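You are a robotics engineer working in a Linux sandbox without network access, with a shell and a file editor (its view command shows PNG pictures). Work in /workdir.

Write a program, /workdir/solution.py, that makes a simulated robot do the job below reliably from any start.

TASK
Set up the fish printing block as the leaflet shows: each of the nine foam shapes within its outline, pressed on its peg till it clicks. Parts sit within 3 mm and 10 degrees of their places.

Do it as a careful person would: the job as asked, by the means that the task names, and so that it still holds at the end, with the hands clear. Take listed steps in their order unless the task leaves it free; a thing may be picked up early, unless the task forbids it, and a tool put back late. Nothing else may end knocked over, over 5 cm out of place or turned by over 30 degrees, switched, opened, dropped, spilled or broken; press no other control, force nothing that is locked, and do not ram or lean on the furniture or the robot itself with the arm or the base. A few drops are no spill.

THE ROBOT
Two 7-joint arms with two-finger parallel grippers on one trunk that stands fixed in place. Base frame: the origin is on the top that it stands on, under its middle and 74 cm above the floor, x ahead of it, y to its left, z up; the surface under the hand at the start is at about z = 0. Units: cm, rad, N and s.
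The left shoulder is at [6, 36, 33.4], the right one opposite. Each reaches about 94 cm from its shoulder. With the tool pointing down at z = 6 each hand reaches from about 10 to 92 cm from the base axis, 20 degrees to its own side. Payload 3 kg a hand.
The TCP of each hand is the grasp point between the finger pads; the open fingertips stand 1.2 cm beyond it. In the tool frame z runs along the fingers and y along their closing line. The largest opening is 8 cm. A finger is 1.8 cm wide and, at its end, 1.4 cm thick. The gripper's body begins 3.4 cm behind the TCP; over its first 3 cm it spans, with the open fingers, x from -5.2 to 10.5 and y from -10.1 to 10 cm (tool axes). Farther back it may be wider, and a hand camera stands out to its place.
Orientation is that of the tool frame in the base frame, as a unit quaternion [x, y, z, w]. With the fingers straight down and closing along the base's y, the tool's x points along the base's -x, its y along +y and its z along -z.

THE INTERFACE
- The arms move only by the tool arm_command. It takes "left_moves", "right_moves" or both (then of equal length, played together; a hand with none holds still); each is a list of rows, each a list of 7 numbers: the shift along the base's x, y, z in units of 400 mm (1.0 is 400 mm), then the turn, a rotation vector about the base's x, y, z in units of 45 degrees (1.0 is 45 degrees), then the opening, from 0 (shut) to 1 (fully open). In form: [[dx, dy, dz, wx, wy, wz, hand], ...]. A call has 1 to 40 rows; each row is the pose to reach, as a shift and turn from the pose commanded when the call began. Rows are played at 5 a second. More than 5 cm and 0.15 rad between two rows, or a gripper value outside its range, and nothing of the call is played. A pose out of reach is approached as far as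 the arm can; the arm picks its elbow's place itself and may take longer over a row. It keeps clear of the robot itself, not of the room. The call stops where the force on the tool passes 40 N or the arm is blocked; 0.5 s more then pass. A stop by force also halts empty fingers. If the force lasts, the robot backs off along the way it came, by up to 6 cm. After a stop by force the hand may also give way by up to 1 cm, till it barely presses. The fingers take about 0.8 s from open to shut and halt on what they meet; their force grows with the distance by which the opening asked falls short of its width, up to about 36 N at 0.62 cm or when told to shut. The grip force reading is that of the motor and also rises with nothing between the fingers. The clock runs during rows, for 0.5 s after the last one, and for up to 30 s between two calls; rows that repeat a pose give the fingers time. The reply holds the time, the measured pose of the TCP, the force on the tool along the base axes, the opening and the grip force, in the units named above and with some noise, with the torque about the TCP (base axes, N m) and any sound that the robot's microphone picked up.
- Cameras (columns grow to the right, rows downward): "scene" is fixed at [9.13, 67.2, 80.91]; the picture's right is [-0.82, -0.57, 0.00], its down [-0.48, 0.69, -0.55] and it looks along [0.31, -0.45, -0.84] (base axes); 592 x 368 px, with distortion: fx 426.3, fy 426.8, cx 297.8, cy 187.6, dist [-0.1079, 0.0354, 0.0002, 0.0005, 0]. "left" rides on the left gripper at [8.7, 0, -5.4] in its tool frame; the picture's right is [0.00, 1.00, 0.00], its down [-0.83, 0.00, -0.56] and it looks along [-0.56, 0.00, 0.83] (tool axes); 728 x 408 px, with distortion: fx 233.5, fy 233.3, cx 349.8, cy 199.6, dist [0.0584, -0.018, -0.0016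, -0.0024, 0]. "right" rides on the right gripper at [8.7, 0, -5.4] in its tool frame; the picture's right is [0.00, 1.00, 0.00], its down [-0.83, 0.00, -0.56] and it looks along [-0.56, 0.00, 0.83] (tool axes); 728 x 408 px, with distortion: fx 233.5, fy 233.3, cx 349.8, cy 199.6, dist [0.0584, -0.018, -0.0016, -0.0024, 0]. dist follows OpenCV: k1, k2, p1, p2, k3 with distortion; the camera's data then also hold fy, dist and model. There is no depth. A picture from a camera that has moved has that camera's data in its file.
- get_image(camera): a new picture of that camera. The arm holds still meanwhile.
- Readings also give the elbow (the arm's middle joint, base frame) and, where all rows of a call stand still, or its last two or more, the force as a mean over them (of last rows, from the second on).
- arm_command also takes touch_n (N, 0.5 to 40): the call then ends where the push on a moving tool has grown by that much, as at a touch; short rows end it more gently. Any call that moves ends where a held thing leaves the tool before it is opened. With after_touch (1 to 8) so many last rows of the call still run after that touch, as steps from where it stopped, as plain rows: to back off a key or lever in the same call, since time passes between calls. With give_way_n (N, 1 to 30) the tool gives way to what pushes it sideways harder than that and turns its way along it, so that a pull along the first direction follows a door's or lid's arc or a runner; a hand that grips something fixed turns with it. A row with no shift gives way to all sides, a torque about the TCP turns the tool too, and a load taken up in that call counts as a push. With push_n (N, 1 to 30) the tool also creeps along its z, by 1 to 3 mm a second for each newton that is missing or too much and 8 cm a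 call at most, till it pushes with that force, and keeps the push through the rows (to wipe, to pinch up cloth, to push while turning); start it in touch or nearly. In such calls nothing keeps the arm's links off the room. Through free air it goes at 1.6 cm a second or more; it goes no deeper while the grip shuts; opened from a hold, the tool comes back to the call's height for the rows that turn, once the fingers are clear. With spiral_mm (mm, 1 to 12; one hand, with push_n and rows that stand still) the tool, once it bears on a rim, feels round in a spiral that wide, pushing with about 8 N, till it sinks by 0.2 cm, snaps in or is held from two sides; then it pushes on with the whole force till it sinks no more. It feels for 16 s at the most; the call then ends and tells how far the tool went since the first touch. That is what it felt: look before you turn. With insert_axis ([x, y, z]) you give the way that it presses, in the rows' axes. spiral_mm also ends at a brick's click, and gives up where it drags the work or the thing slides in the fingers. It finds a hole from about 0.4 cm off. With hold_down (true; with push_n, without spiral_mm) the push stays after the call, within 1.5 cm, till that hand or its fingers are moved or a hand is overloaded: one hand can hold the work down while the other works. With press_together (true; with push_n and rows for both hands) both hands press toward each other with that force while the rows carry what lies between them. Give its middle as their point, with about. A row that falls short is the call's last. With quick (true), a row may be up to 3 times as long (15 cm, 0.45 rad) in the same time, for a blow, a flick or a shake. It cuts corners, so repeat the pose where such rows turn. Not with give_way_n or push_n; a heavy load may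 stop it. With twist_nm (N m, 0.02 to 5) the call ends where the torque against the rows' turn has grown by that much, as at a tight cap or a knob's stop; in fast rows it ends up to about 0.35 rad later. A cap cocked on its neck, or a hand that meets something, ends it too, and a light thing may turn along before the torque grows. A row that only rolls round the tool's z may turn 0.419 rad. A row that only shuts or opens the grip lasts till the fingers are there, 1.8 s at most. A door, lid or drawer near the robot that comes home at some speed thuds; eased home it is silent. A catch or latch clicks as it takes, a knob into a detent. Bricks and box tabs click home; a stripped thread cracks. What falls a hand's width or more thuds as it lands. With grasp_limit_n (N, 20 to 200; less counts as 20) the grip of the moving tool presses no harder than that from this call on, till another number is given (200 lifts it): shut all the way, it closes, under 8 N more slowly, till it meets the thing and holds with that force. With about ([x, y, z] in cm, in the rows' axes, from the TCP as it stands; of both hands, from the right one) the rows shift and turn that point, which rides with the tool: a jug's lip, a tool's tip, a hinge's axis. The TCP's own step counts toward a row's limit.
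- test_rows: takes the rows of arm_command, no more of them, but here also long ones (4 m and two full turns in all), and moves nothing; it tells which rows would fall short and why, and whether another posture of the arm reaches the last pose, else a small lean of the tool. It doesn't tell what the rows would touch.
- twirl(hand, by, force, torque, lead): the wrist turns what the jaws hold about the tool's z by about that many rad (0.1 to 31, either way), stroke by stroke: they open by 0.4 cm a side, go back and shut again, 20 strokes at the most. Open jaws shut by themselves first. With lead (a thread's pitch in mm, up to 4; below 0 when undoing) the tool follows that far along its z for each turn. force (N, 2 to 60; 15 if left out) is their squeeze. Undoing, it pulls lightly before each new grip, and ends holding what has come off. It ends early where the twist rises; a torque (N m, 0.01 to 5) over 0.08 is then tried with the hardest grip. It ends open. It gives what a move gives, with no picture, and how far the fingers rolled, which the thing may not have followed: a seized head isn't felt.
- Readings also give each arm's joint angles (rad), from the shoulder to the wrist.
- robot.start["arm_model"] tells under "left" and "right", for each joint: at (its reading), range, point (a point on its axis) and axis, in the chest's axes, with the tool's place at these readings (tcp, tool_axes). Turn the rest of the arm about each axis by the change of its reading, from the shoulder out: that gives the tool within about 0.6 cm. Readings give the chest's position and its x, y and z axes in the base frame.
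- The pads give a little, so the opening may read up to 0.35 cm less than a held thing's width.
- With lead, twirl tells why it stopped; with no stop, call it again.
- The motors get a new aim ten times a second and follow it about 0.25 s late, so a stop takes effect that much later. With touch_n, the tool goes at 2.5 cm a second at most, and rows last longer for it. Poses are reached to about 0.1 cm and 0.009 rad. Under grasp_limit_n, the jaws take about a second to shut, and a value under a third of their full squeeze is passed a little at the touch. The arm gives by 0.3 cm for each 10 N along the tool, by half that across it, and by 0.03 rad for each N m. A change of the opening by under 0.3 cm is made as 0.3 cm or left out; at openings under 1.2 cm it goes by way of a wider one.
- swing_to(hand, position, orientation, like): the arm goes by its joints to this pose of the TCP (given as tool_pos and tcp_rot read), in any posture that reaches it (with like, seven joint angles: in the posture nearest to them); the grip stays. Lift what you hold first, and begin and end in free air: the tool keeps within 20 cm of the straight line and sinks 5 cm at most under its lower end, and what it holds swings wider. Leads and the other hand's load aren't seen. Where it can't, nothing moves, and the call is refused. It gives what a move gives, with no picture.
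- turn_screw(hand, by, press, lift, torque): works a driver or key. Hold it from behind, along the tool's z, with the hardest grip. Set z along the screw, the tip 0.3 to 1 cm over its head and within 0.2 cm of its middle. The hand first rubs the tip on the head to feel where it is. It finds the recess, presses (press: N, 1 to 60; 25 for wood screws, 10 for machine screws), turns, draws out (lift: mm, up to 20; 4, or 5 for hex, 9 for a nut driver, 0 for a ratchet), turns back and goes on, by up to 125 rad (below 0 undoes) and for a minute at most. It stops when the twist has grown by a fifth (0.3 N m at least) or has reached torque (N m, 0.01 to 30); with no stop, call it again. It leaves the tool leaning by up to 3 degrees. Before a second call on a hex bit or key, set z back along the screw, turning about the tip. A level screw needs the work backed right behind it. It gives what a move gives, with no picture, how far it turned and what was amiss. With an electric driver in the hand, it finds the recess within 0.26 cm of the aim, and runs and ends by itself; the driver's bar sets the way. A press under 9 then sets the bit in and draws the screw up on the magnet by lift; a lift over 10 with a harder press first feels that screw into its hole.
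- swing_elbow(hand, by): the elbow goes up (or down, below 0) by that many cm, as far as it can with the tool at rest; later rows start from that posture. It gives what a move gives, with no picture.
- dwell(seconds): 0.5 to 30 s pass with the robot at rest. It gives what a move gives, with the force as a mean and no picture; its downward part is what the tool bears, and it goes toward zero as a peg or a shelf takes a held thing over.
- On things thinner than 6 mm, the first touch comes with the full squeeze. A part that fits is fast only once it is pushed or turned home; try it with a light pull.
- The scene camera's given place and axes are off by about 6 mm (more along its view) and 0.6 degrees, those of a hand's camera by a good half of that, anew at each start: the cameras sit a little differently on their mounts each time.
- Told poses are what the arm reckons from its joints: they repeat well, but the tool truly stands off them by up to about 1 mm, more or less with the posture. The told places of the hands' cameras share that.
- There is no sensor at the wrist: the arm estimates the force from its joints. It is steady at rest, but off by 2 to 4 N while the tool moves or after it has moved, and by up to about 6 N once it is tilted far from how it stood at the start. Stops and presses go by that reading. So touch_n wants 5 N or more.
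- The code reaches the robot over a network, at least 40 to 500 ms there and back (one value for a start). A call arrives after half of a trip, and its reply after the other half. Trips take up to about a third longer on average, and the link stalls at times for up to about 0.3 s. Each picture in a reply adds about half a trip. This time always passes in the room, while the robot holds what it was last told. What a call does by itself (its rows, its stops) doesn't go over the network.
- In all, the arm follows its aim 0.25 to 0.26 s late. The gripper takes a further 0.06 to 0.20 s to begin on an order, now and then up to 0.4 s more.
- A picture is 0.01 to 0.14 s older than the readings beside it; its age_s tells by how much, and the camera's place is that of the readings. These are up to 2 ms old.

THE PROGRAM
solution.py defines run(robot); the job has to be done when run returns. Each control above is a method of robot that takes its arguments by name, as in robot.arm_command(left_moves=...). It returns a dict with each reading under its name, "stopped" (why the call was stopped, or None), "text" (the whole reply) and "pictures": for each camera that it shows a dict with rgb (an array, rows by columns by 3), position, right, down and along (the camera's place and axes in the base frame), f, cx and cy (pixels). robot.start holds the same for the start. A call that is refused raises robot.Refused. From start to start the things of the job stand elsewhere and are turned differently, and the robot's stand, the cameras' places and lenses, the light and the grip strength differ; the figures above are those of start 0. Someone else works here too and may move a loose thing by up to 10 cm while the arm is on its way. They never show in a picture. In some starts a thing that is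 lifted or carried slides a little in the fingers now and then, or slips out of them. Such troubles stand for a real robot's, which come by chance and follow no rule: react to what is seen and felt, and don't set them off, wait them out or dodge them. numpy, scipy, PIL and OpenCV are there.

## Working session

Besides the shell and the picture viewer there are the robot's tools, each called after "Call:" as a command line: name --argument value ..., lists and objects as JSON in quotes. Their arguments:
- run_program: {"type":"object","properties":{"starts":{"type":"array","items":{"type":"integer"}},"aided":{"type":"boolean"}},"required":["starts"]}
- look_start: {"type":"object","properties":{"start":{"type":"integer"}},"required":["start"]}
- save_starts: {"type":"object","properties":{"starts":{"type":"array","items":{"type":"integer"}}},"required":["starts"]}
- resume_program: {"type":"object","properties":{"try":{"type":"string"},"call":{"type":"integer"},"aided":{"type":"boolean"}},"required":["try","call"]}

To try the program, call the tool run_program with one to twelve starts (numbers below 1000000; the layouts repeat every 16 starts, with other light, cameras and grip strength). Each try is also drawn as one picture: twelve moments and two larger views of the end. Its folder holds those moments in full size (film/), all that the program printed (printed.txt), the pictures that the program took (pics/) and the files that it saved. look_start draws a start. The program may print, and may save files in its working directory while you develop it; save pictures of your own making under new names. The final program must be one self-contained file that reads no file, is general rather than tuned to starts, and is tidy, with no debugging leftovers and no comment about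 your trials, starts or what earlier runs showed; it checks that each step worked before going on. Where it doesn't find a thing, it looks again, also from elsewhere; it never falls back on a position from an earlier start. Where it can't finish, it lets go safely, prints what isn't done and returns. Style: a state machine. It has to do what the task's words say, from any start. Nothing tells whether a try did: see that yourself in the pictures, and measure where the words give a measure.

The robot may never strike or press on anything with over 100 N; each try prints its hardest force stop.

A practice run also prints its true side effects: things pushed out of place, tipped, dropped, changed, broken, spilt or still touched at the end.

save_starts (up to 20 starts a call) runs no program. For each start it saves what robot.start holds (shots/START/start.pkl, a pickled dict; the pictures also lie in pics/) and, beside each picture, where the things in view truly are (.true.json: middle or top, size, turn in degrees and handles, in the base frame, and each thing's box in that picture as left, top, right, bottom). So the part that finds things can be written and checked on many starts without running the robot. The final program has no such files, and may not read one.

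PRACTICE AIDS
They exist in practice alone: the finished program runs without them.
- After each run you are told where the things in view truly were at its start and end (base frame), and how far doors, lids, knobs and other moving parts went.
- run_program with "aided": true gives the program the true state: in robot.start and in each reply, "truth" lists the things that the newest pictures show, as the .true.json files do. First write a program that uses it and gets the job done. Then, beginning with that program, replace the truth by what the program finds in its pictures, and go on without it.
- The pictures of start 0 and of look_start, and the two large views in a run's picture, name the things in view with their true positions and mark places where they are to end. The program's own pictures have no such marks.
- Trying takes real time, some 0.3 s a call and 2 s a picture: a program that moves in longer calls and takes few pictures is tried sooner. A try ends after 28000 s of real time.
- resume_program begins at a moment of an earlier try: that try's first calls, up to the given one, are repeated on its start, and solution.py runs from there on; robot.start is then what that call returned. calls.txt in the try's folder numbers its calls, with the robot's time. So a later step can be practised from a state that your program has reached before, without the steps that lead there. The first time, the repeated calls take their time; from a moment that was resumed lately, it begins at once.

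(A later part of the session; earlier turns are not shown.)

```bash
cd /workdir && sed -n 420,900p solution.py
```

```text
        rim = edge_samples(BOARD - 0.07 * np.sign(BOARD), 1.0, 0.6)
        self.points = at_height(np.vstack([points for points, _ in lines] + [rim[0]]), 0.0)
        self.outward = at_height(np.vstack([normals for _, normals in lines] + [rim[1]]), 0.0)
        self.on_rim = np.arange(len(self.points)) >= len(self.points) - len(rim[0])
        self.weights = np.where(self.on_rim, 0.4, 1.0)

    def search(self, view, pose, reach):
        """The pose within reach that puts the outlines on dark lines and the shapes on their colours, and its score."""
        dark = np.clip(cv2.morphologyEx(view.grey, cv2.MORPH_BLACKHAT, np.ones((5, 5))), 0, 0.12)
        dark[view.labels < len(SHAPES)] = 0
        dark = cv2.GaussianBlur(dark, (0, 0), 1.2) - cv2.GaussianBlur(dark, (0, 0), 5.0)
        cues = [(dark, self.points[~self.on_rim][::2])]
        for place in self.covered:
            top = edge_samples(grown(place.outline, -0.2), 1.0, 0.0)[0]
            cues.append((cv2.GaussianBlur(np.float32(view.colour_of(place.shape)), (0, 0), 1.5) * 0.1,
                         at_height(top, THICKNESS)))
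        steps = np.linspace(-reach, reach, 2 * int(np.ceil(reach / 0.12)) + 1)
        shifts = at_height(np.stack(np.meshgrid(steps, steps), -1).reshape(-1, 2), 0.0)
        best = (-np.inf, pose)
        for yaw in np.linspace(-0.06, 0.06, 7):
            turned = pose @ flat_pose(yaw=yaw)
            scores = sum(view.sample(image, view.project(carry(turned, points) + shifts[:, None])).sum(1)
                         for image, points in cues if len(points))
            if scores.max() > best[0]:
                best = (scores.max(), flat_pose(*shifts[scores.argmax()]) @ turned)
        return best

    def match(self, view, pose, reach):
        """Which marks are in plain sight, which were found, and where, with their normals."""
        outward = self.outward @ pose[:3, :3].T
        pixels, normals = view.project_edges(carry(pose, self.points), np.cross(pose[:3, 2], outward), outward)
        offsets = profile_offsets(reach)
        grey = view.profiles(view.grey, pixels, normals, offsets)
        width = 1.0 / PROFILE_STEP
        ridge = gaussian_filter1d(grey, width, axis=1, order=2, mode="nearest") * width ** 2
        step = -gaussian_filter1d(grey, width, axis=1, order=1, mode="nearest") * width
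        shift, strength = strongest(np.where(self.on_rim[:, None], step * 0.3, ridge), offsets, reach)
        sides = pixels[:, None] + np.array([-3.0, 3.0])[:, None] * normals[:, None]
        woody = np.linalg.norm(view.sample(view.tint, sides) - (0.01, -0.12), axis=-1) < 0.24
        clear = woody.all(1) & view.shows(pixels, 6)
        return clear, clear & (strength > 0.012), pixels + shift[:, None] * normals, normals

    def misfit(self, view, pose, match, camera=None):
        _, found, pixels, normals = match
        off = view.project(carry(pose, self.points[found]), camera) - pixels[found]
        return (off * normals[found]).sum(1) * self.weights[found]

    def track(self, view, pose, spread, reaches=(3.0, 2.0, 1.5)):
        """The block's pose fitted to one picture, or None if its marks do not fit."""
        twist = np.zeros(6)
        for reach in reaches:
            match = self.match(view, pose @ twist_pose(twist), reach)
            if match[1].sum() < 20:
                return None
            twist = solve(lambda x: self.misfit(view, pose @ twist_pose(x), match), twist, spread, 0.25)
        fitted = pose @ twist_pose(twist)
        close = (np.abs(self.misfit(view, fitted, match)) < 0.5).sum()
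        return fitted if close >= max(20, 0.6 * match[0].sum()) else None


def calibrate(views, poses, marks, mount):
    """The camera's mount and the block's pose that fit several pictures, with the misfit in pixels."""
    matches = [marks.match(view, pose, 1.5) for view, pose in zip(views, poses)]
    start = flat_pose(*poses[0][:3, 3], yaw_of(poses[0]))

    def residuals(x):
        block, camera = start @ twist_pose(x[6:]), mount @ twist_pose(x[:6])
        return np.concatenate([marks.misfit(view, block, match, view.tool @ camera)
                               for view, match in zip(views, matches)])

    spread = [0.06] * 3 + [0.001] * 3 + [1, 1, 1, 0.0003, 0.0003, 0.1]
    x = solve(residuals, np.zeros(12), spread, 0.4, rounds=8)
    return mount @ twist_pose(x[:6]), start @ twist_pose(x[6:]), np.percentile(np.abs(residuals(x)), 80)


COMPASS = circle(0, 0, 1.0, 36)


@dataclass(eq=False)
class Patch:
    """A patch of a shape's colour, with how far it reaches in each direction of the compass."""
    area: float
    middle: np.ndarray
    extents: np.ndarray
    whole: bool


def patches_of(view, shape, known=()):
    """The patches of a shape's colour, but for what shapes in the known poses account for."""
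    mask = view.colour_of(shape)
    for pose in known:
        pixels = view.project(carry(pose, shape.corners))
        outline = np.int32(np.round(pixels[hull_of(pixels)]))
        cv2.polylines(cv2.fillConvexPoly(mask, outline, 0), [outline], True, 0, 4)
    mask = cv2.morphologyEx(mask, cv2.MORPH_OPEN, np.ones((3, 3), np.uint8))
    mask = cv2.morphologyEx(mask, cv2.MORPH_CLOSE, np.ones((3, 3), np.uint8))
    patches = []
    for contour in cv2.findContours(mask, cv2.RETR_EXTERNAL, cv2.CHAIN_APPROX_NONE)[0]:
        points = contour[:, 0].astype(float)
        area = cv2.contourArea(contour)
        if area >= 20:
            extents = (points @ COMPASS.T).max(0) + 0.4
            patches.append(Patch(area, points.mean(0), extents, bool(view.shows(points, 1).all())))
    return patches


def silhouette_misfit(view, shape, pose, patch):
    return (view.project(carry(pose, shape.corners)) @ COMPASS.T).max(0) - patch.extents


def silhouette_error(view, shape, pose, patch):
    """How badly the shape's silhouette misses the patch: under 1, it fits."""
    misfit, scale = silhouette_misfit(view, shape, pose, patch), view.scale_at(pose[:3, 3])
    return max(np.std(misfit) / (0.9 + 0.05 * scale), abs(np.mean(misfit)) / (2.5 + 0.1 * scale))


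def fit_lying(view, shape, patch, z):
    """The pose of a shape lying flat at height z that fits a patch best."""
    x, y, _ = view.on_plane(patch.middle, z + THICKNESS / 2)
    starts = []
    for yaw in np.arange(0, max(shape.period, 0.1), np.pi / 18):
        pose = flat_pose(x, y, z, yaw)
        misfit = silhouette_misfit(view, shape, pose, patch)
        starts.append((np.std(misfit - COMPASS @ (2 * COMPASS.T @ misfit / len(COMPASS))), yaw))
    costs = np.array([cost for cost, _ in starts])
    minima = sorted(start for start, before, after in zip(starts, np.roll(costs, 1), np.roll(costs, -1))
                    if start[0] <= min(before, after))
    poses = []
    for _, yaw in minima[:3]:
        start = flat_pose(x, y, z, yaw)
        twist = solve(lambda t: silhouette_misfit(view, shape, start @ twist_pose(t), patch), np.zeros(6),
                      [3, 3, 0, 0, 0, 0.5 * bool(shape.period)], 1.0, rounds=3)
        poses.append(start @ twist_pose(twist))
    return min(poses, key=lambda pose: np.std(silhouette_misfit(view, shape, pose, patch)))


def edge_marks(view, shape, pose):
    """Points on the shape's silhouette and on the seam under its top layer, their tangents, and which are seam."""
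    pixels, eye = view.project(carry(pose, shape.corners)), carry(inverse(pose), view.eye)
    hull = hull_of(pixels)
    points, tangents = [], []
    for first, second in zip(hull, np.roll(hull, -1)):
        start, edge = shape.corners[first], shape.corners[second] - shape.corners[first]
        facing = abs(unit(eye - start - edge / 2) @ np.cross(unit(edge), (0, 0, 1)))
        # A side seen at a grazing angle mirrors the ground, which blurs its lower edge.
        if start[2] == edge[2] == 0 < eye[2] and 0.03 < facing < 0.2:
            continue
        length = np.linalg.norm(pixels[second] - pixels[first])
        free = min(2.5 / length, 0.25)
        count = int(np.ceil(length * (1 - 2 * free) / 3))
        points.append(start + np.outer(free + (1 - 2 * free) * (np.arange(count) + 0.5) / count, edge))
        tangents.append(np.tile(unit(edge), (count, 1)))
    rim, outward = edge_samples(shape.shown, 0.15, 0.2)
    seam, outward = at_height(rim - TOP_INSET / 2 * outward, SEAM_HEIGHT), at_height(outward, 0.0)
    rays = unit(eye - seam)
    shown = ((rays * outward).sum(1) * SEAM_HEIGHT * view.scale_at(pose[:3, 3]) > 4) & (rays[:, 2] > 0.2)
    points = np.vstack(points + [seam[shown]])
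    tangents = np.vstack(tangents + [np.cross((0, 0, 1), outward[shown])])
    return points, tangents, np.arange(len(points)) >= len(points) - shown.sum()


def match_edges(view, shape, pose, reach):
    """Finds the shape's edges: its points on them, their pixels and normals, and how many were looked for."""
    points, tangents, on_seam = edge_marks(view, shape, pose)
    outward = (points - shape.middle) @ pose[:3, :3].T
    pixels, normals = view.project_edges(carry(pose, points), tangents @ pose[:3, :3].T, outward)
    offsets = profile_offsets(reach)
    colours = np.maximum(view.profiles(view.rgb, pixels, normals, offsets), 0)
    light = 100 * (colours / 100) ** 1.8
    margin, width = int(3 / PROFILE_STEP), 1.0 / PROFILE_STEP
    change = unit(light[:, -margin:].mean(1) - light[:, :margin].mean(1))
    step = (gaussian_filter1d(light, 0.8 * width, axis=1, order=1, mode="nearest") * width * change[:, None]).sum(2)
    ridge = gaussian_filter1d(np.log(colours.sum(2) + 10), width, axis=1, order=2, mode="nearest") * width ** 2
    shift, strength = strongest(np.where(on_seam[:, None], 75 * ridge, step), offsets, reach)
    pixels = pixels + shift[:, None] * normals
    own = np.float32(view.colour_of(shape))
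    within, beyond = (view.sample(own, pixels + side * normals) > 0.5 for side in (-2.5, 3.0))
    found = within & (on_seam | ~beyond) & (strength > 1.0) & view.shows(pixels)
    return points[found], pixels[found], normals[found], len(points)


def fit_edges(views, shape, start, spread):
    """Refines a pose on the shape's edges. Gives the share of the edges that fit it, and the pose."""
    twist = np.zeros(6)
    spread = np.multiply(spread, [1, 1, 1, 1, 1, bool(shape.period)])
    for reach in (4.0, 3.0, 2.0, 1.5):
        matches = [match_edges(view, shape, start @ twist_pose(twist), reach) for view in views]
        if sum(len(match[0]) for match in matches) < 12:
            return 0.0, start

        def residuals(x):
            return np.concatenate([((view.project(carry(start @ twist_pose(x), points)) - pixels) * normals).sum(1)
                                   for view, (points, pixels, normals, _) in zip(views, matches)])

        twist = solve(residuals, twist, spread, 0.4, rounds=3)
    return (np.abs(residuals(twist)) < 0.8).sum() / sum(match[3] for match in matches), start @ twist_pose(twist)


def best_fit(views, shape, starts, spread):
    return max((fit_edges(views, shape, start, spread) for start in starts), key=lambda fit: fit[0])


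def shows_at(view, shape, pose):
    """From 0 to 1: how well the shape's colour fills its top and keeps within its silhouette, give or take 3 mm."""
    rim, outward = edge_samples(shape.outline, 0.2, 0.5)
    inside = view.project(carry(pose, at_height(rim - (TOP_INSET + 0.3) * outward, THICKNESS)))
    corners = view.project(carry(pose, shape.corners))
    rim, outward = edge_samples(corners[hull_of(corners)], 1.0, 0.0)
    outside = rim + 0.3 * view.scale_at(pose[:3, 3]) * outward
    own = np.float32(view.colour_of(shape))
    return min(view.sample(own, inside).mean(), 1 - view.sample(own, outside).mean())


def socket_doubt(view, shape, pose):
    """From 0 to 1: whether the picture lacks a socket under the shape, or shows one in its top."""
    eye = unit(carry(inverse(pose), view.eye) - shape.middle)
    if abs(eye[2]) < 0.3:
        return 0.0
    height = THICKNESS * (eye[2] > 0)
    hole, around = (view.sample(view.grey, view.project(carry(pose, at_height(circle(0, 0, radius), height))))
                    for radius in (0.22, 0.8))
    darkness = np.clip((np.median(around) - np.median(hole) - 0.05) / 0.2, 0, 1)
    return darkness if eye[2] > 0 else 1 - darkness


def fit_tumbled(views, shape, patches):
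    """The pose of a shape that lies any way up, from its patches in several pictures, with its edges' share."""
    rays = [view.ray(patch.middle) for view, patch in zip(views, patches)]
    across = [np.eye(3) - np.outer(ray, ray) for ray in rays]
    middle = np.linalg.solve(sum(across), sum(matrix @ view.eye for matrix, view in zip(across, views)))

    def misfits(pose):
        return np.array([silhouette_misfit(view, shape, pose, patch) for view, patch in zip(views, patches)])

    def residuals(pose):
        misfit = misfits(pose).ravel()
        return misfit - np.clip(np.median(misfit), -1.5, 1.5)

    def refined(start):
        twist = solve(lambda x: residuals(start @ twist_pose(x)), np.zeros(6), [1] * 3 + [0.4] * 3, 0.7, rounds=8)
        return start @ twist_pose(twist)

    def shape_misfit(pose):
        misfit = misfits(pose)
        return np.abs(misfit - misfit @ COMPASS @ COMPASS.T * 2 / len(COMPASS)).mean()

    starts = [flat_pose(*middle) @ twist_pose(np.r_[0, 0, 0, turn]) @ flat_pose(*-shape.middle)
              for turn in Rotation.random(1000, 0).as_rotvec()]
    poses = sorted(map(refined, sorted(starts, key=shape_misfit)[:16]), key=lambda pose: np.abs(residuals(pose)).mean())
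    overturned = flat_pose(z=THICKNESS) @ twist_pose([0, 0, 0, np.pi, 0, 0])
    distinct = []
    for pose in poses:
        for twin in (pose, pose @ overturned):
            if not any(poses_agree(shape.turned_like(inverse(other) @ twin, np.eye(4)), np.eye(4), 0.4, 0.2)
                       for other in distinct):
                distinct.append(twin)
    fits = [fit_edges(views, shape, pose, [0.5] * 3 + [0.2] * 3) for pose in distinct[:6]]
    return max(fits, key=lambda fit: fit[0] - 0.3 * np.mean([socket_doubt(view, shape, fit[1]) for view in views]))

# ---------------------------------------------------------------------------------------------
# The arms
# ---------------------------------------------------------------------------------------------

DOWN = np.diag([-1.0, 1.0, -1.0, 1.0])
CAMERA_IN_TOOL = np.array([8.7, 0.0, -5.4])
CAMERA_TILT = np.radians(34.2)
FULL_OPENING = 8.0
FINGER_WIDTH, FINGER_THICKNESS, FINGER_REACH = 1.8, 1.4, 1.2

# A link's ball: the joint that it starts from, its shift along each joint's axis, its radius.
LINK_BALLS = np.array([
    (0, 33, 0, 0, 0, 0, 0, 0, 9.0), (0, 26, 0, 0, 0, 0, 0, 0, 7.5), (0, 19, 0, 0, 0, 0, 0, 0, 6.5),
    (0, 11, 0, 0, 0, 0, 0, 0, 6.5), (0, 0, 7, 0, 0, 0, 0, 0, 6.6), (0, 0, 0, 0, 0, 0, 0, 0, 6.0),
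    (0, 0, -7, 0, 0, 0, 0, 0, 6.6), (0, 0, 0, -11, 0, 0, 0, 0, 6.5), (0, 0, 0, -21, 0, 0, 0, 0, 6.5),
    (3, 0, 0, 0, 6, 0, 0, 0, 7.0), (3, 0, 0, 0, -6, 0, 0, 0, 7.0), (4, 0, 0, 0, 0, 28, 0, 0, 7.0),
    (4, 0, 0, 0, 0, 18, 0, 0, 7.5), (4, 0, 0, 0, 0, 9, 7, 0, 5.0), (4, 0, 0, 0, 0, 9, -7, 0, 5.0),
    (4, 0, 0, 0, 0, 0, 8, 0, 5.0), (4, 0, 0, 0, 0, 0, -8, 0, 6.2), (4, 0, 0, 0, 0, 0, 0, 0, 6.0),
    (6, 0, 0, 0, 0, 0, 0, 14, 5.5), (6, 0, 0, 0, 0, 0, 0, 8, 5.5), (6, 0, 0, 0, 0, 0, 0, 2, 5.0)])
# A ball of the hand: its middle in the tool frame, its radius. The last one holds the fingertips and their load.
HAND_BALLS = np.array([(x, y, -5.0, 1.6) for x in (-1.0, 1.0) for y in (-9.0, 9.0)]
                      + [(x, y, -5.2, 1.8) for x in (-1.5, 1.5) for y in (-4.5, 0.0, 4.5)]
                      + [(0, -8.0, -8.0, 2.8), (0, 8.0, -8.0, 2.8), (-3.5, 0, -7.5, 2.0), (8.9, 0, -6.0, 2.6),
                         (5.5, 0, -12.0, 3.2), (-5.0, 0, -12.0, 3.0), (0, 0, -1.5, 3.6)])
RADII = np.r_[LINK_BALLS[:, -1], HAND_BALLS[:, -1]]
UPPER_ARM, LOWER_ARM, WRIST_AND_HAND = slice(0, 9), slice(9, None), slice(17, None)


def tool_pose(position, yaw=0.0, tilt=0.0):
    """The tool pointing down, with its camera tilted toward the vertical, then turned by yaw."""
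    return flat_pose(*position, yaw) @ twist_pose([0, 0, 0, 0, tilt, 0]) @ DOWN


def viewing_pose(target, distance, yaw=0.0, tilt=CAMERA_TILT):
    """The tool pose at which the hand camera looks straight at the target."""
    offset = CAMERA_IN_TOOL + distance * np.array([-np.sin(CAMERA_TILT), 0, np.cos(CAMERA_TILT)])
    return tool_pose(target, yaw, tilt) @ flat_pose(*-offset)


def camera_pose(picture):
    pose = flat_pose(*picture["position"])
    pose[:3, :3] = Rotation.from_matrix(np.array([picture["right"], picture["down"], picture["along"]]).T).as_matrix()
    return pose


def rotations(axis, angles):
    x, y, z = axis
    cross = np.array([[0, -z, y], [z, 0, -x], [-y, x, 0]])
    return np.eye(3) + np.multiply.outer(np.sin(angles), cross) + np.multiply.outer(1 - np.cos(angles), cross @ cross)


def turned(matrices, vectors):
    return (matrices @ np.asarray(vectors)[..., None])[..., 0]


def angle_about(axis, start, end):
    """The turn about an axis that brings one vector toward another."""
    return np.arctan2(np.cross(start, end) @ axis, (start * end).sum(-1) - (start @ axis) * (end @ axis))


def angles_about_two(first, second, start, end, branch):
    """Turns about two crossing axes (the second one acts first) from one vector to another, and if they exist."""
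    cosine, across = first @ second, np.cross(first, second)
    a = (end @ first - cosine * (start @ second)) / (1 - cosine ** 2)
    b = (start @ second - cosine * (end @ first)) / (1 - cosine ** 2)
    square = ((start * start).sum(-1) - a * a - b * b - 2 * a * b * cosine) / (across @ across)
    between = (a[:, None] * first + b[:, None] * second
               + (branch * np.sqrt(np.maximum(square, 0)))[:, None] * across)
    return angle_about(first, between, end), angle_about(second, start, between), square > -1e-3


class Chain:
    """An arm's kinematics: three axes meet at the shoulder, the fifth and sixth at the wrist."""

    # Half of the third joint's range is used, so that the elbow stays up. Each joint keeps some room to its limits.
    LIMITS = np.array([np.inf, np.inf, 1.5, np.inf, np.inf, np.inf, np.inf])
    ROOM = np.array([0.15, 0.15, 0.1, 0.06, 0.15, 0.12, 0.2])
    ROLLS = np.r_[0.0, np.outer(np.r_[0.05, 0.12, np.arange(0.25, 3.1, 0.2)], (1, -1)).ravel()]

    def __init__(self, model, chest):
        self.zero = np.array(model["at"], float)
        self.low, self.high = np.clip(np.array(model["range"], float).T, -self.LIMITS, self.LIMITS)
        self.points = np.array(model["point"], float) + chest
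        self.axes = unit(np.array(model["axis"], float))
        self.tool = flat_pose(*(np.array(model["tcp"]) + chest))
        self.tool[:3, :3] = Rotation.from_matrix(np.array(model["tool_axes"]).T).as_matrix()
        self.shoulder, self.wrist = self.points[0], self.points[4]
        self.straight_wrist = wrap(self.zero[5] + angle_about(self.axes[5], self.axes[6], self.axes[4]), np.pi)

    def forward(self, joints):
        """The tool's pose, and a point and the axis of each joint, for a posture or an array of them."""
        pose = np.tile(np.eye(4), joints.shape[:-1] + (1, 1))
        rotation, shift = pose[..., :3, :3], pose[..., :3, 3]
        points, axes = np.empty((2,) + joints.shape + (3,))
        for i, (point, axis) in enumerate(zip(self.points, self.axes)):
            points[..., i, :], axes[..., i, :] = rotation @ point + shift, rotation @ axis
            rotation[:] = rotation @ rotations(axis, joints[..., i] - self.zero[i])
            shift[:] = points[..., i, :] - rotation @ point
        return pose @ self.tool, points, axes

    def balls(self, joints):
        """The middles of the balls that enclose the arm."""
        pose, points, axes = self.forward(joints)
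        links = points[..., LINK_BALLS[:, 0].astype(int), :] - np.sign(self.axes[0, 2]) * LINK_BALLS[:, 1:8] @ axes
        hand = HAND_BALLS[:, :3] @ pose[..., :3, :3].swapaxes(-1, -2) + pose[..., None, :3, 3]
        return np.concatenate([links, hand], axis=-2)

    def leeways(self, joints):
        """How far each joint is from its limits, and the wrist from straight, as shares of the room to keep."""
        return np.concatenate([np.minimum(joints - self.low, self.high - joints) / self.ROOM,
                               np.abs(joints[..., 5:6] - self.straight_wrist) / 0.18], axis=-1)

    def leeway(self, joints):
        return self.leeways(joints).min(-1)

    def follow(self, joints, target):
        """The posture in which a short straight move to the target ends, or None."""
        joints = np.array(joints, float)
        for _ in range(25):
            pose, points, axes = self.forward(joints)
            error = np.r_[(target[:3, 3] - pose[:3, 3]) / 30, turn_of(target @ inverse(pose))]
            if np.abs(error).max() < 2e-3:
                return joints if self.leeway(joints) > 0.5 else None
            jacobian = np.hstack([np.cross(axes, pose[:3, 3] - points) / 30, axes]).T
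            step = jacobian.T @ np.linalg.solve(jacobian @ jacobian.T + 1e-3 * np.eye(6), error)
            joints += step * min(1.0, 0.15 / np.abs(step).max())
        return None

    def awkwardness(self, joints):
        """0 for an upright arm with room in all joints."""
        tight = np.maximum(2.5 - self.leeways(joints), 0)
        stretch = np.maximum(1.0 - joints[..., 3], 0)
        return 0.8 * joints[..., 2] ** 2 + 0.25 * joints[..., 4] ** 2 + 0.25 * (tight ** 2).sum(-1) + 4 * stretch ** 2

    def postures(self, target):
        """The postures that reach a pose, the least awkward first."""
        axes, shoulder, wrist = self.axes, self.shoulder, self.wrist
        offset, reference = target[:3, 3] - shoulder, self.points[6] - wrist
        swivel = np.arctan2(offset[1], offset[0]) - np.arctan2(reference[1], reference[0])
        plain_roll = (yaw_of(target) - yaw_of(self.tool) - swivel) * np.sign(axes[6, 2])
        roll = np.tile(plain_roll + self.ROLLS, 4)
        wrist_branch, shoulder_branch = np.repeat([(1, 1), (1, -1), (-1, 1), (-1, -1)], len(self.ROLLS), axis=0).T
        whole = target @ inverse(self.tool)
        unroll = rotations(axes[6], -roll)
        rotation = whole[:3, :3] @ unroll
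        span = carry(whole, self.points[6] + turned(unroll, wrist - self.points[6])) - shoulder

        fore, upper = wrist - self.points[3], shoulder - self.points[3]
        lengths = np.linalg.norm([fore, upper], axis=1)
        cosine = (lengths @ lengths - (span * span).sum(1)) / (2 * lengths.prod())
        bend = angle_about(axes[3], fore, upper) - np.arccos(np.clip(cosine, -1, 1))
        seen = turned(rotations(axes[3], -bend), upper) - fore
        fifth, sixth, exists = angles_about_two(axes[4], axes[5], turned(rotation.transpose(0, 2, 1), -span), seen,
                                                wrist_branch)
        rest = rotation @ (rotations(axes[3], bend) @ rotations(axes[4], fifth)
                           @ rotations(axes[5], sixth)).transpose(0, 2, 1)
        first, second, _ = angles_about_two(axes[0], axes[1], np.tile(axes[2], (len(roll), 1)), rest @ axes[2],
                                            shoulder_branch)
        last = (rotations(axes[0], first) @ rotations(axes[1], second)).transpose(0, 2, 1) @ rest
        third = angle_about(axes[2], axes[1], last @ axes[1])

        middle = (self.low + self.high) / 2
        joints = middle + wrap(self.zero + np.c_[first, second, third, bend, fifth, sixth, roll] - middle)
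        joints = joints[exists & (np.abs(cosine) < 0.995) & (self.leeway(joints) >= 1)]
        return joints[np.argsort(self.awkwardness(joints))]


class Setback(Exception):
    """A step did not go as it should."""


class Refusal(Setback):
    """The robot turned a call down, and nothing moved."""


class Link:
    """The robot with its latest readings."""

    def __init__(self, robot):
        self.robot = robot
        self.readings = dict(robot.start)

    def call(self, control, **arguments):
        try:
            reply = getattr(self.robot, control)(**arguments)
        except self.robot.Refused as refusal:
            raise Refusal(f"{control} was refused: {refusal}") from refusal
        self.readings.update(reply)
        return reply


class Arm:
    def __init__(self, link, side):
        self.link, self.side = link, side
        self.chain = Chain(link.readings["arm_model"][side], np.array(link.readings["chest position"]))
        self.outward = np.sign(self.chain.shoulder[1])
        # At rest the first joint is turned inward, which takes the bulge of the shoulder out of the other arm's way.
        postures = self.chain.postures(tool_pose((39, 50 * self.outward, 50)))
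        self.rest = postures[np.abs(postures[:, 0] - 0.5).argmin()]
        self.asked_opening = FULL_OPENING
        self.mount = inverse(self.pose) @ camera_pose(link.readings["pictures"][side])
        self.calibrated = False
        self.table_tint = None
        self.level = 0.0
        self.unreached = []

    def reading(self, name):
        return np.array(self.link.readings[f"{self.side}_{name}"], float)

    @property
    def pose(self):
        pose = flat_pose(*self.reading("tool_pos"))
        pose[:3, :3] = Rotation.from_quat(self.reading("tcp_rot")).as_matrix()
        return pose

    @property
    def joints(self):
        return self.reading("joint angles")

    @property
    def opening(self):
        return float(self.reading("opening"))
```

```bash
cd /workdir && sed -n 900,1380p solution.py
```

```text
        return float(self.reading("opening"))

    @property
    def push(self):
        return self.reading("ft_force")[2]

    def is_at(self, tool, shift=0.5, turn=0.04):
        return poses_agree(self.pose, tool, shift, turn)

    def balks_at(self, tool):
        """Whether the arm has already failed to come to much the same pose, or several times to the same spot."""
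        near = [pose for pose in self.unreached if (np.abs(pose[:3, 3] - tool[:3, 3]) < (1.5, 1.5, 8.0)).all()]
        return len(near) > 2 or any(poses_agree(pose, tool, np.inf, 0.2) for pose in near)

    def look(self):
        picture = self.link.call("get_image", camera=self.side)["pictures"][self.side]
        return View(picture, self.pose, self.mount, self.table_tint)

    def play(self, twists, **options):
        grip = float(np.clip(self.asked_opening / FULL_OPENING, 0, 1))
        rows = [(twist[:3] / 40).tolist() + (twist[3:] / (np.pi / 4)).tolist() + [grip] for twist in twists]
        return self.link.call("arm_command", **{f"{self.side}_moves": rows}, **options)

    def twist_to(self, tool):
        return np.r_[tool[:3, 3] - self.pose[:3, 3], turn_of(tool @ inverse(self.pose))]

    def move(self, tool, step=3.0, **options):
        """Goes to a pose along a straight line, in rows of the given length."""
        twist = self.twist_to(tool)
        count = max(np.linalg.norm(twist[:3]) / step, np.linalg.norm(twist[3:]) / 0.12, 1)
        count = min(int(np.ceil(count)), 40)
        return self.play(np.linspace(0, twist, count + 1)[1:], **options)

    def rise(self, height):
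        return self.move(raised(self.pose, max(height, 0)), step=2.0)

    def set_opening(self, opening):
        self.asked_opening = opening
        return self.play(np.zeros((2, 6)))

    def swing(self, joints):
        tool = self.chain.forward(joints)[0]
        return self.link.call("swing_to", hand=self.side, position=tool[:3, 3].tolist(), like=joints.tolist(),
                              orientation=Rotation.from_matrix(tool[:3, :3]).as_quat().tolist())


# ---------------------------------------------------------------------------------------------
# Planning
# ---------------------------------------------------------------------------------------------

STAND_BALLS = np.array([(0, 0, 3, 5.0), (4.4, 1.3, 10, 2.4), (4.4, -1.3, 10, 2.4), (0, 0, 10, 3.5), (-7, 0, 10, 4.5)]
                       + [(1.9 - 0.17 * z, 0, z, 3.0) for z in range(15, 60, 4)])
# The arms keep to this box over the table, since a wall may stand just beyond it.
FREE_SPACE = np.array([(-26.0, -69.0, -np.inf), (86.0, 69.0, 92.0)])
TIP_HEIGHT = 0.45
RELEASE_HEIGHT = 0.45
RELEASE_OPENING = 0.6
PEG_OPENING = 2.0
PICK_HOVER, PUT_HOVER = 10.0, 7.0
LEANS = (-0.35, 0.0, 0.3, 0.6, 0.9)
# A plan that costs less than the first is good enough; a stance that costs more than the second is a last resort.
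EASY, CRAMPED = 4.5, 6.0
# A pad's face as a grid (x and z of the tool), with one more ring of points around it.
PAD_GRID = np.stack(np.meshgrid(np.linspace(-1.2, 1.2, 9), np.linspace(-0.9, 1.5, 9)), -1)


@dataclass(eq=False)
class Part:
    """A foam shape where it was last seen."""
    shape: Shape
    pose: np.ndarray
    sure: bool = True

    @property
    def middle(self):
        return carry(self.pose, self.shape.middle)

    @property
    def upright(self):
        return tilt_of(self.pose) < 0.06

    def distance(self, other):
        return np.linalg.norm(self.middle[:2] - other.middle[:2])


@dataclass(eq=False)
class Grip:
    """The tool's pose in a shape's frame and the shape's width between the pads. A firm one will do for the peg."""
    tool: np.ndarray
    width: float
    cost: float
    firm: bool = True


@dataclass(eq=False)
class Stance:
    """An arm's posture for a tool pose, and the one from which it comes down to it."""
    tool: np.ndarray
    joints: np.ndarray
    above: np.ndarray
    cost: float


@dataclass(eq=False)
class Plan:
    """How to take a part, and where to put it: on its peg, or aside. With nowhere to put it, it is toppled."""
    arm: Arm
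    part: Part
    grip: Grip
    opening: float
    pick: Stance
    put: Stance = None
    aside: bool = False


def tip_depth(lean):
    """How far the fingertips reach below the TCP."""
    return FINGER_REACH * np.cos(lean) + FINGER_WIDTH / 2 * abs(np.sin(lean))


def pinch(shape, tool):
    """Centres a tool pose on the shape. Gives it, the width held, and how badly the pads meet the shape."""
    normals = shape.normals @ tool[:3, :3]
    slopes = np.where(np.abs(normals[:, 1]) < 1e-6, 1e-6, normals[:, 1])
    bounds = (shape.offsets - shape.normals @ tool[:3, 3] - PAD_GRID @ normals[:, ::2].T) / slopes
    highs, lows = bounds[..., slopes > 0].min(-1), bounds[..., slopes < 0].max(-1)
    widths = highs - lows
    met = np.pad(widths[1:-1, 1:-1] > 0, 1)
    if met.sum() < 10:
        return tool, 0.0, np.inf
    high, low = highs[met].max(), lows[met].min()
    skew = high - low - widths[met].max()
    slants = np.array([highs[widths > 0].max() - high, low - lows[widths > 0].min()]) / 0.3
    return tool @ flat_pose(y=(high + low) / 2), high - low, 2 * skew + 14 * slants @ slants + 2 * (1 - met.sum() / 49)


def firm_grips(shape, leans=(0.0,)):
    """The shape's own grips, for when it lies flat and the right way up."""
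    grips = []
    for rank, (direction, shift) in enumerate(shape.grips):
        for flip, lean in product((0, np.pi), leans):
            position = (0, shift, TIP_HEIGHT + tip_depth(lean) - 0.45 * abs(np.sin(lean)))
            tool = flat_pose(yaw=np.radians(direction)) @ tool_pose(position, flip - np.pi / 2, lean)
            tool, width, _ = pinch(shape, tool)
            grips.append(Grip(tool, width, 0.5 * rank + 4 * abs(lean)))
    return grips


def release_lean(shape, tool):
    """The lean at which to let go of a gripped shape so that it ends the most nearly flat and upright, with a cost."""
    def cost(lean):
        pose = tool_pose((0, 0, 0), 0, lean) @ inverse(tool)
        face = shape.resting_face(pose)
        fall = np.arccos(np.clip(-pose[2, :3] @ face, -1, 1))
        return np.interp(face[2], (-1, 0, 1), (0, 3, 20)) + 8 * fall + abs(lean)

    return min((cost(lean), lean) for lean in np.arange(LEANS[0], LEANS[-1] + 0.01, 0.05))


def makeshift_grips(part):
    """Grips for a part that lies any way up. Those cost the least that let the hand turn it upright."""
    shape, floor = part.shape, part.shape.lowest(part.pose)
    axis = part.pose[:3, 2] if abs(part.pose[2, 2]) < 0.9 else part.pose[:3, 0]
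    grips = []
    for yaw, lean in product(np.arctan2(axis[1], axis[0]) + np.arange(24) * np.pi / 12, LEANS):
        turning, _ = release_lean(shape, inverse(part.pose) @ tool_pose((0, 0, 0), yaw, lean))
        for shift, height in product((0.0, -0.8, 0.8, -1.6, 1.6), (0.3, 1.05, 1.5, 2.3)):
            spot = part.middle[:2] + shift * np.array([np.cos(yaw), np.sin(yaw)])
            tool = tool_pose((*spot, floor + height + tip_depth(lean)), yaw, lean)
            tool, width, flaw = pinch(shape, inverse(part.pose) @ tool)
            if flaw < 6 and width < FULL_OPENING - 0.8:
                grips.append(Grip(tool, width, 1 + flaw + turning + abs(lean) + 0.3 * abs(shift), firm=False))
    return grips


def tipping(part):
    """For a part that stands on its side: the arc of a spot on its top as it tips on to its socket; its pose then."""
    shape, pose = part.shape, part.pose
    x, y, z = carry(pose, shape.middle * (1, 1, 0))
    edge = flat_pose(x, y, shape.lowest(pose), np.arctan2(-pose[1, 2], -pose[0, 2]))
    _, along, heights = carry(inverse(edge) @ pose, at_height(shape.outline, 0.0)).T
    top = along[heights > heights.max() - 0.1]
    spot = (-0.65, np.clip(0, top.min(), top.max()), heights.max())
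    balance = np.arctan2(THICKNESS / 2, z - edge[2, 3])
    arc = [carry(edge @ twist_pose([0, 0, 0, 0, angle, 0]), spot) for angle in np.linspace(0, balance + 0.25, 8)]
    return np.array(arc), edge @ twist_pose([0, 0, 0, 0, np.pi / 2, 0]) @ inverse(edge) @ pose


def finger_room(tool, width, opening, obstacles):
    """How near the fingers come to any of the obstacles (polygon, top) while they open or shut."""
    lean = np.arctan2(tool[2, 0], -tool[2, 2])
    flat = flat_pose(*tool[:2, 3], yaw=np.arctan2(-tool[0, 1], tool[1, 1]))
    tip = tool[2, 3] - tip_depth(lean)
    room = 3.0
    for polygon, top in obstacles:
        height = top - tip
        if height > -0.1 and polygon_distance(polygon, tool[:2, 3]) < 10:
            half = FINGER_WIDTH / 2 + 0.1 * max(height - 1.7, 0) + max(height, 1.0) * abs(np.tan(lean))
            outer = opening / 2 + FINGER_THICKNESS + 0.72 * max(height - 1.7 * np.cos(lean), 0)
            for near, far in ((width / 2, outer), (-outer, -width / 2)):
                room = min(room, polygon_gap(footprint(flat, rectangle(-half, half, near, far)), polygon))
    return room


def ball_gap(middles, radii, other_middles, other_radii):
    squares = ((middles ** 2).sum(-1)[..., None] + (other_middles ** 2).sum(-1)[..., None, :]
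               - 2 * middles @ other_middles.swapaxes(-1, -2))
    return (np.sqrt(np.maximum(squares, 0)) - radii[:, None] - other_radii).min((-1, -2))


def crowding(clearance):
    """The cost of coming that near to something."""
    return 0.2 * np.maximum(3 - clearance, 0) ** 2 + 10 * np.maximum(0.95 - clearance, 0)


def prism_of(points):
    """The outline and the top of a low thing."""
    return points[hull_of(points), :2], points[:, 2].max()


class Table:
    """What is known of the things on the table, and the ways for the arms among them."""

    def __init__(self, arms):
        self.arms = arms
        self.leaflet = None
        self.block = None
        self.loose = []
        self.covered = []
        self.random = np.random.default_rng(0)

    # What is where

    @property
    def level(self):
        return self.block[2, 3] - BOARD_HEIGHT

    def leaflet_distance(self, points):
        x, y, z = np.moveaxis(carry(inverse(self.leaflet), points), -1, 0)
        front = (LEAFLET_LEAN * z - x) / np.hypot(1, LEAFLET_LEAN)
        return np.max([front, x - LEAFLET_DEPTH, np.abs(y) - LEAFLET_WIDTH / 2, z - LEAFLET_HEIGHT], axis=0)

    def robot_distance(self, points):
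        """How far points on the table are from the feet of the stand and of the arms."""
        feet = [(np.zeros(2), 6.0)] + [(arm.chain.shoulder[:2], 10.0) for arm in self.arms]
        return np.min([np.linalg.norm(points[:, :2] - foot, axis=1) - radius for foot, radius in feet], axis=0)

    def loose_prisms(self, but=None):
        return [prism_of(carry(part.pose, part.shape.corners)) for part in self.loose if part is not but]

    def obstacles(self, but=None):
        """Outlines and tops of the low things."""
        things = self.loose_prisms(but) + [(footprint(self.block, BOARD), self.block[2, 3])]
        peg = rectangle(*PEG_WIDTH * np.array([-0.5, 0.5, -0.5, 0.5]))
        for place in PLACES:
            outline, height = (place.outline, THICKNESS) if place in self.covered else (peg + place.peg, PEG_HEIGHT)
            things.append((footprint(self.block, outline), self.block[2, 3] + height))
        return things

    def patches(self, view, shape):
        """The patches in a picture that may be a loose part of this shape."""
        found = []
        seated = [self.block @ place.pose for place in self.covered if place.shape is shape]
        for patch in patches_of(view, shape, seated):
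            x, y, _ = spot = view.on_plane(patch.middle, self.level + THICKNESS / 2)
            within = WORK_AREA[0] < x < WORK_AREA[1] and WORK_AREA[2] < y < WORK_AREA[3]
            on_leaflet = self.leaflet_distance(np.linspace(view.eye, spot, 60)).min() < 0.6
            if within and not on_leaflet and patch.area > 0.8 * view.scale_at(spot) ** 2:
                found.append(patch)
        return found

    def patch_near(self, view, shape, point):
        """The patch of this shape that lies nearest to a point and within 5 cm of it, or None."""
        def distance(patch):
            return np.linalg.norm(patch.middle - view.project(point)) / view.scale_at(point)

        return min((patch for patch in self.patches(view, shape) if distance(patch) < 5), key=distance, default=None)

    def sightings(self, view, shape):
        """The loose parts of a shape that a picture shows, the best first."""
        found = []
        for patch in self.patches(view, shape):
            spot = view.on_plane(patch.middle, self.block[2, 3] + THICKNESS / 2)
            on_block = polygon_distance(footprint(self.block, BOARD), spot) < 0
            pose = fit_lying(view, shape, patch, self.level + BOARD_HEIGHT * on_block)
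            found.append((silhouette_error(view, shape, pose, patch) + (on_block or not patch.whole), pose))
        return [Part(shape, pose, error < 1) for error, pose in sorted(found, key=lambda item: item[0]) if error < 8]

    def observe(self, view):
        """Brings the loose parts up to date with a picture."""
        loose = []
        for shape in SHAPES:
            count = sum(place.shape is shape and place not in self.covered for place in PLACES)
            seen = self.sightings(view, shape) if count else []
            known = sorted((part for part in self.loose if part.shape is shape),
                           key=lambda part: -min((part.distance(other) for other in seen), default=0))
            kept = []
            for part in sorted(seen + known, key=lambda part: not part.sure):
                if all(part.distance(other) > 2.4 for other in kept):
                    kept.append(part)
            loose += kept[:count]
        self.loose = loose

    # Where an arm can be

    def clearance(self, arm, joints, travelling=False, other_parked=False):
        """How far an arm keeps from the robot and the room, in a posture or an array of them."""
        balls = arm.chain.balls(joints)
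        other = next(other for other in self.arms if other is not arm)
        fixed = np.vstack([other.chain.balls(other.rest if other_parked else other.joints), STAND_BALLS[:, :3]])
        moving, radii = balls[..., LOWER_ARM, :], RADII[LOWER_ARM]
        bottoms = moving[..., 2] - radii
        hand, upper_arm = balls[..., WRIST_AND_HAND, :], balls[..., UPPER_ARM, :]
        gaps = [0.6 * ball_gap(moving, radii, fixed, np.r_[RADII, STAND_BALLS[:, 3]]),
                ball_gap(hand, RADII[WRIST_AND_HAND], upper_arm, RADII[UPPER_ARM]),
                (np.minimum(moving - FREE_SPACE[0], FREE_SPACE[1] - moving).min(-1) - radii).min(-1)]
        if self.leaflet is None:
            gaps.append(bottoms.min(-1) - LEAFLET_HEIGHT)
        else:
            gaps.append((self.leaflet_distance(moving) - radii).min(-1) - 1.0)
        if travelling:
            gaps.append(bottoms.min(-1) - BOARD_HEIGHT - THICKNESS - 1.0)
        elif self.block is not None:
            heights = bottoms - self.level - 0.3
            for polygon, top in self.loose_prisms() + [(footprint(self.block, BOARD), self.block[2, 3] + THICKNESS)]:
                beside = polygon_distance(polygon, moving) - radii - 0.5
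                heights = np.minimum(heights, np.maximum(bottoms - top, beside))
            gaps.append(5 * heights[..., :-1].min(-1))
        return np.min(gaps, axis=0)

    def stance(self, arm, tool, rise=0.0):
        """The best posture for a tool pose that the arm can also leave straight upward, or None."""
        postures = arm.chain.postures(tool)
        if len(postures) == 0 or arm.balks_at(tool):
            return None
        clearances = self.clearance(arm, postures, other_parked=True)
        postures, clearances = postures[clearances > 0.3], clearances[clearances > 0.3]
        costs = arm.chain.awkwardness(postures) + crowding(clearances)
        best = None
        for index in np.argsort(costs)[:8]:
            if best and best.cost < costs[index] + 0.5:
                break
            joints = postures[index]
            above = arm.chain.follow(joints, raised(tool, rise))
            if above is not None and arm.chain.leeway(above) > 0.9:
                clearance = self.clearance(arm, np.linspace(joints, above, 4), other_parked=True).min()
                cost = arm.chain.awkwardness(joints) + crowding(clearance)
                if clearance > 0.3 and (best is None or cost < best.cost):
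                    best = Stance(tool, joints, above, cost)
        return best

    def route(self, arm, goal, roundabout=False):
        """Postures between which the arm can swing freely to the goal, or None."""
        start = arm.joints
        at_start, at_goal = self.clearance(arm, np.array([start, goal]), travelling=True) - 0.3

        def free(first, last):
            way = np.linspace(*np.broadcast_arrays(first, last), 20)
            need = np.minimum(at_start + 3 * np.abs(way - start)[..., :6].max(-1),
                              at_goal + 3 * np.abs(way - goal)[..., :6].max(-1))
            return (self.clearance(arm, way, travelling=True) >= np.minimum(need, 3.0)).all(0)

        if not roundabout and free(start, goal):
            return [goal]
        for spread in (0.15, 0.3, 0.5, 0.8, 0.8)[roundabout:]:
            shares = self.random.uniform(0.1, 0.9, (120, 1))
            vias = start + shares * (goal - start) + self.random.normal(0, spread, (120, 7))
            vias = vias[(arm.chain.leeway(vias) > 1) & (self.clearance(arm, vias, travelling=True) > 3)]
            vias = vias[free(start, vias) & free(vias, goal)] if len(vias) else vias
            if len(vias):
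                lengths = np.linalg.norm(vias - start, axis=1) + np.linalg.norm(vias - goal, axis=1)
                return [vias[lengths.argmin()], goal]
        return None

    # How a part can be taken and put

    def opening_for(self, part, grip, tool):
        """The opening that leaves the fingers the most room on both sides, and that room."""
        obstacles = self.obstacles(but=part)
        openings = np.minimum(grip.width + np.array([2.4, 1.6, 1.1, 0.7]), FULL_OPENING)
        rooms = [min((opening - grip.width) / 2, finger_room(tool, grip.width, opening, obstacles))
                 for opening in openings]
        return openings[np.argmax(rooms)], max(rooms)

    def picks(self, arm, part, grip):
        """The ways to take a part with a grip: (cost, opening, stance)."""
        for turn in part.shape.turns if grip.firm else [0.0]:
            tool = part.pose @ flat_pose(yaw=turn) @ grip.tool
            opening, room = self.opening_for(part, grip, tool)
            stance = self.stance(arm, tool, PICK_HOVER) if room > 0.15 else None
            if stance:
                yield stance.cost + grip.cost + 3 * max(0.8 - room, 0), opening, stance

    def puts(self, arm, place, grip):
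        """The ways to set a part on its peg with a grip: (cost, stance)."""
        neighbours = [(footprint(self.block, other.outline), self.block[2, 3] + THICKNESS)
                      for other in PLACES if other in self.covered + PLACES[:PLACES.index(place)]]
        for turn in place.shape.turns:
            tool = self.block @ place.pose @ flat_pose(z=RELEASE_HEIGHT, yaw=turn) @ grip.tool
            room = finger_room(tool, grip.width, grip.width + RELEASE_OPENING, neighbours)
            stance = self.stance(arm, tool, PUT_HOVER) if room > 0.1 else None
            if stance:
                yield stance.cost + 2 * max(0.8 - room, 0), stance

    def direct_plan(self, part, place):
        """The cost of the best plan that brings a part straight to its peg, and that plan."""
        best = (np.inf, None)
        for arm, grip in product(self.arms, firm_grips(part.shape)):
            puts = list(self.puts(arm, place, grip))
            picks = self.picks(arm, part, grip) if puts else ()
            for (pick_cost, opening, pick), (put_cost, put) in product(picks, puts):
                cost = pick_cost + put_cost + 0.15 * np.linalg.norm(pick.joints - put.joints)
                cost += 0.3 * np.linalg.norm(arm.pose[:3, 3] - pick.tool[:3, 3]) / 50
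                if cost < best[0]:
                    best = (cost, Plan(arm, part, grip, opening, pick, put))
        return best

    def toppling_plan(self, part):
        """The cost of the best plan that pushes over a part standing on its side on the table, and that plan."""
        best = (np.inf, None)
        if abs(part.pose[2, 2]) > 0.1 or abs(part.shape.lowest(part.pose) - self.level) > 0.3:
            return best
        arc, fallen = tipping(part)
        ahead, obstacles = -part.pose[:3, 2] * (1, 1, 0), self.obstacles(but=part)
        landing = min(polygon_gap(footprint(fallen, part.shape.outline), polygon) for polygon, _ in obstacles)
        for arm, (quarter, half) in product(self.arms, enumerate(2 * (FINGER_WIDTH / 2, FINGER_THICKNESS))):
            yaw = np.arctan2(ahead[1], ahead[0]) + quarter * np.pi / 2
            tool, last = (tool_pose(spot + half * ahead + (0, 0, FINGER_REACH), yaw) for spot in arc[[0, -1]])
            roomy = landing > 0.8 and finger_room(raised(last, -0.4), 0.0, 0.0, obstacles) > 0.2
            stance = self.stance(arm, tool, PICK_HOVER) if roomy else None
            if stance and stance.cost + half < best[0]:
                grip = Grip(inverse(part.pose) @ tool, 0.0, 0.0, firm=False)
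                best = (stance.cost + half, Plan(arm, part, grip, 0.0, stance))
        return best

    def takings(self, part, count):
        """The best ways to take a part so as to move it aside: (cost, arm, grip, opening, stance)."""
        grips = makeshift_grips(part) + (firm_grips(part.shape, LEANS[:-1]) if part.upright else [])
        options = []
        for grip in sorted(grips, key=lambda grip: grip.cost):
            if len(options) == count and grip.cost + 1 > options[-1][0]:
                break
            options += [(cost, arm, grip, opening, pick) for arm in self.arms
                        for cost, opening, pick in self.picks(arm, part, grip)]
            options = sorted(options, key=lambda option: option[0])[:count]
        return options

    def free_spots(self, part, near):
        """Bare places within both arms' reach, the best first."""
        spots = np.array(list(product(np.arange(20.0, 54, 3), np.arange(-36.0, 37, 3))))
        room = np.min([polygon_distance(polygon, spots) for polygon, _ in self.obstacles(but=part)]
                      + [self.leaflet_distance(at_height(spots, 0.0)) - 4], axis=0)
        reach = np.array([np.linalg.norm(spots - arm.chain.shoulder[:2], axis=1) for arm in self.arms])
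        costs = (4 * np.maximum(8.5 - room, 0) + 2 * np.maximum(np.abs(reach - 54) - 19, 0).sum(0)
                 + 0.2 * np.linalg.norm(spots - near[:2], axis=1))
        return [spots[index] for index in np.argsort(costs) if room[index] > 5.0]

    def onward_cost(self, part, pose, place):
        """The cost of going on with a part that is let go in that pose."""
        before, part.pose = part.pose, part.shape.settled(pose, self.level)
        if part.upright:
            cost = self.direct_plan(part, place)[0] if place else 0.0
        else:
            cost = self.toppling_plan(part)[0]
        part.pose = before
        return min(cost, 20.0)

    def put_aside(self, arm, part, grip, joints, place=None):
        """A stance to lay a part on the bare table (or None), after the cost of going on from there."""
        _, lean = release_lean(part.shape, grip.tool)
        depth = max(-part.shape.lowest(tool_pose((0, 0, 0), 0, lean) @ inverse(grip.tool)), tip_depth(lean) + 0.1)
        best = (np.inf, None)
        for spot in self.free_spots(part, arm.chain.forward(joints)[0][:3, 3])[:40:4]:
            tools = [tool_pose((*spot, self.level + depth), yaw, lean) for yaw in np.arange(8) * np.pi / 4]
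            tools = [tool for tool in tools if self.opening_for(part, grip, tool)[1] > 0.35]
            stances = filter(None, (self.stance(arm, tool, PICK_HOVER) for tool in tools))
            for stance in sorted(stances, key=lambda s: s.cost + 0.3 * np.linalg.norm(s.joints - joints))[:3]:
                cost = self.onward_cost(part, stance.tool @ inverse(grip.tool), place)
                if cost < best[0]:
                    best = (cost, stance)
                if cost < EASY:
```

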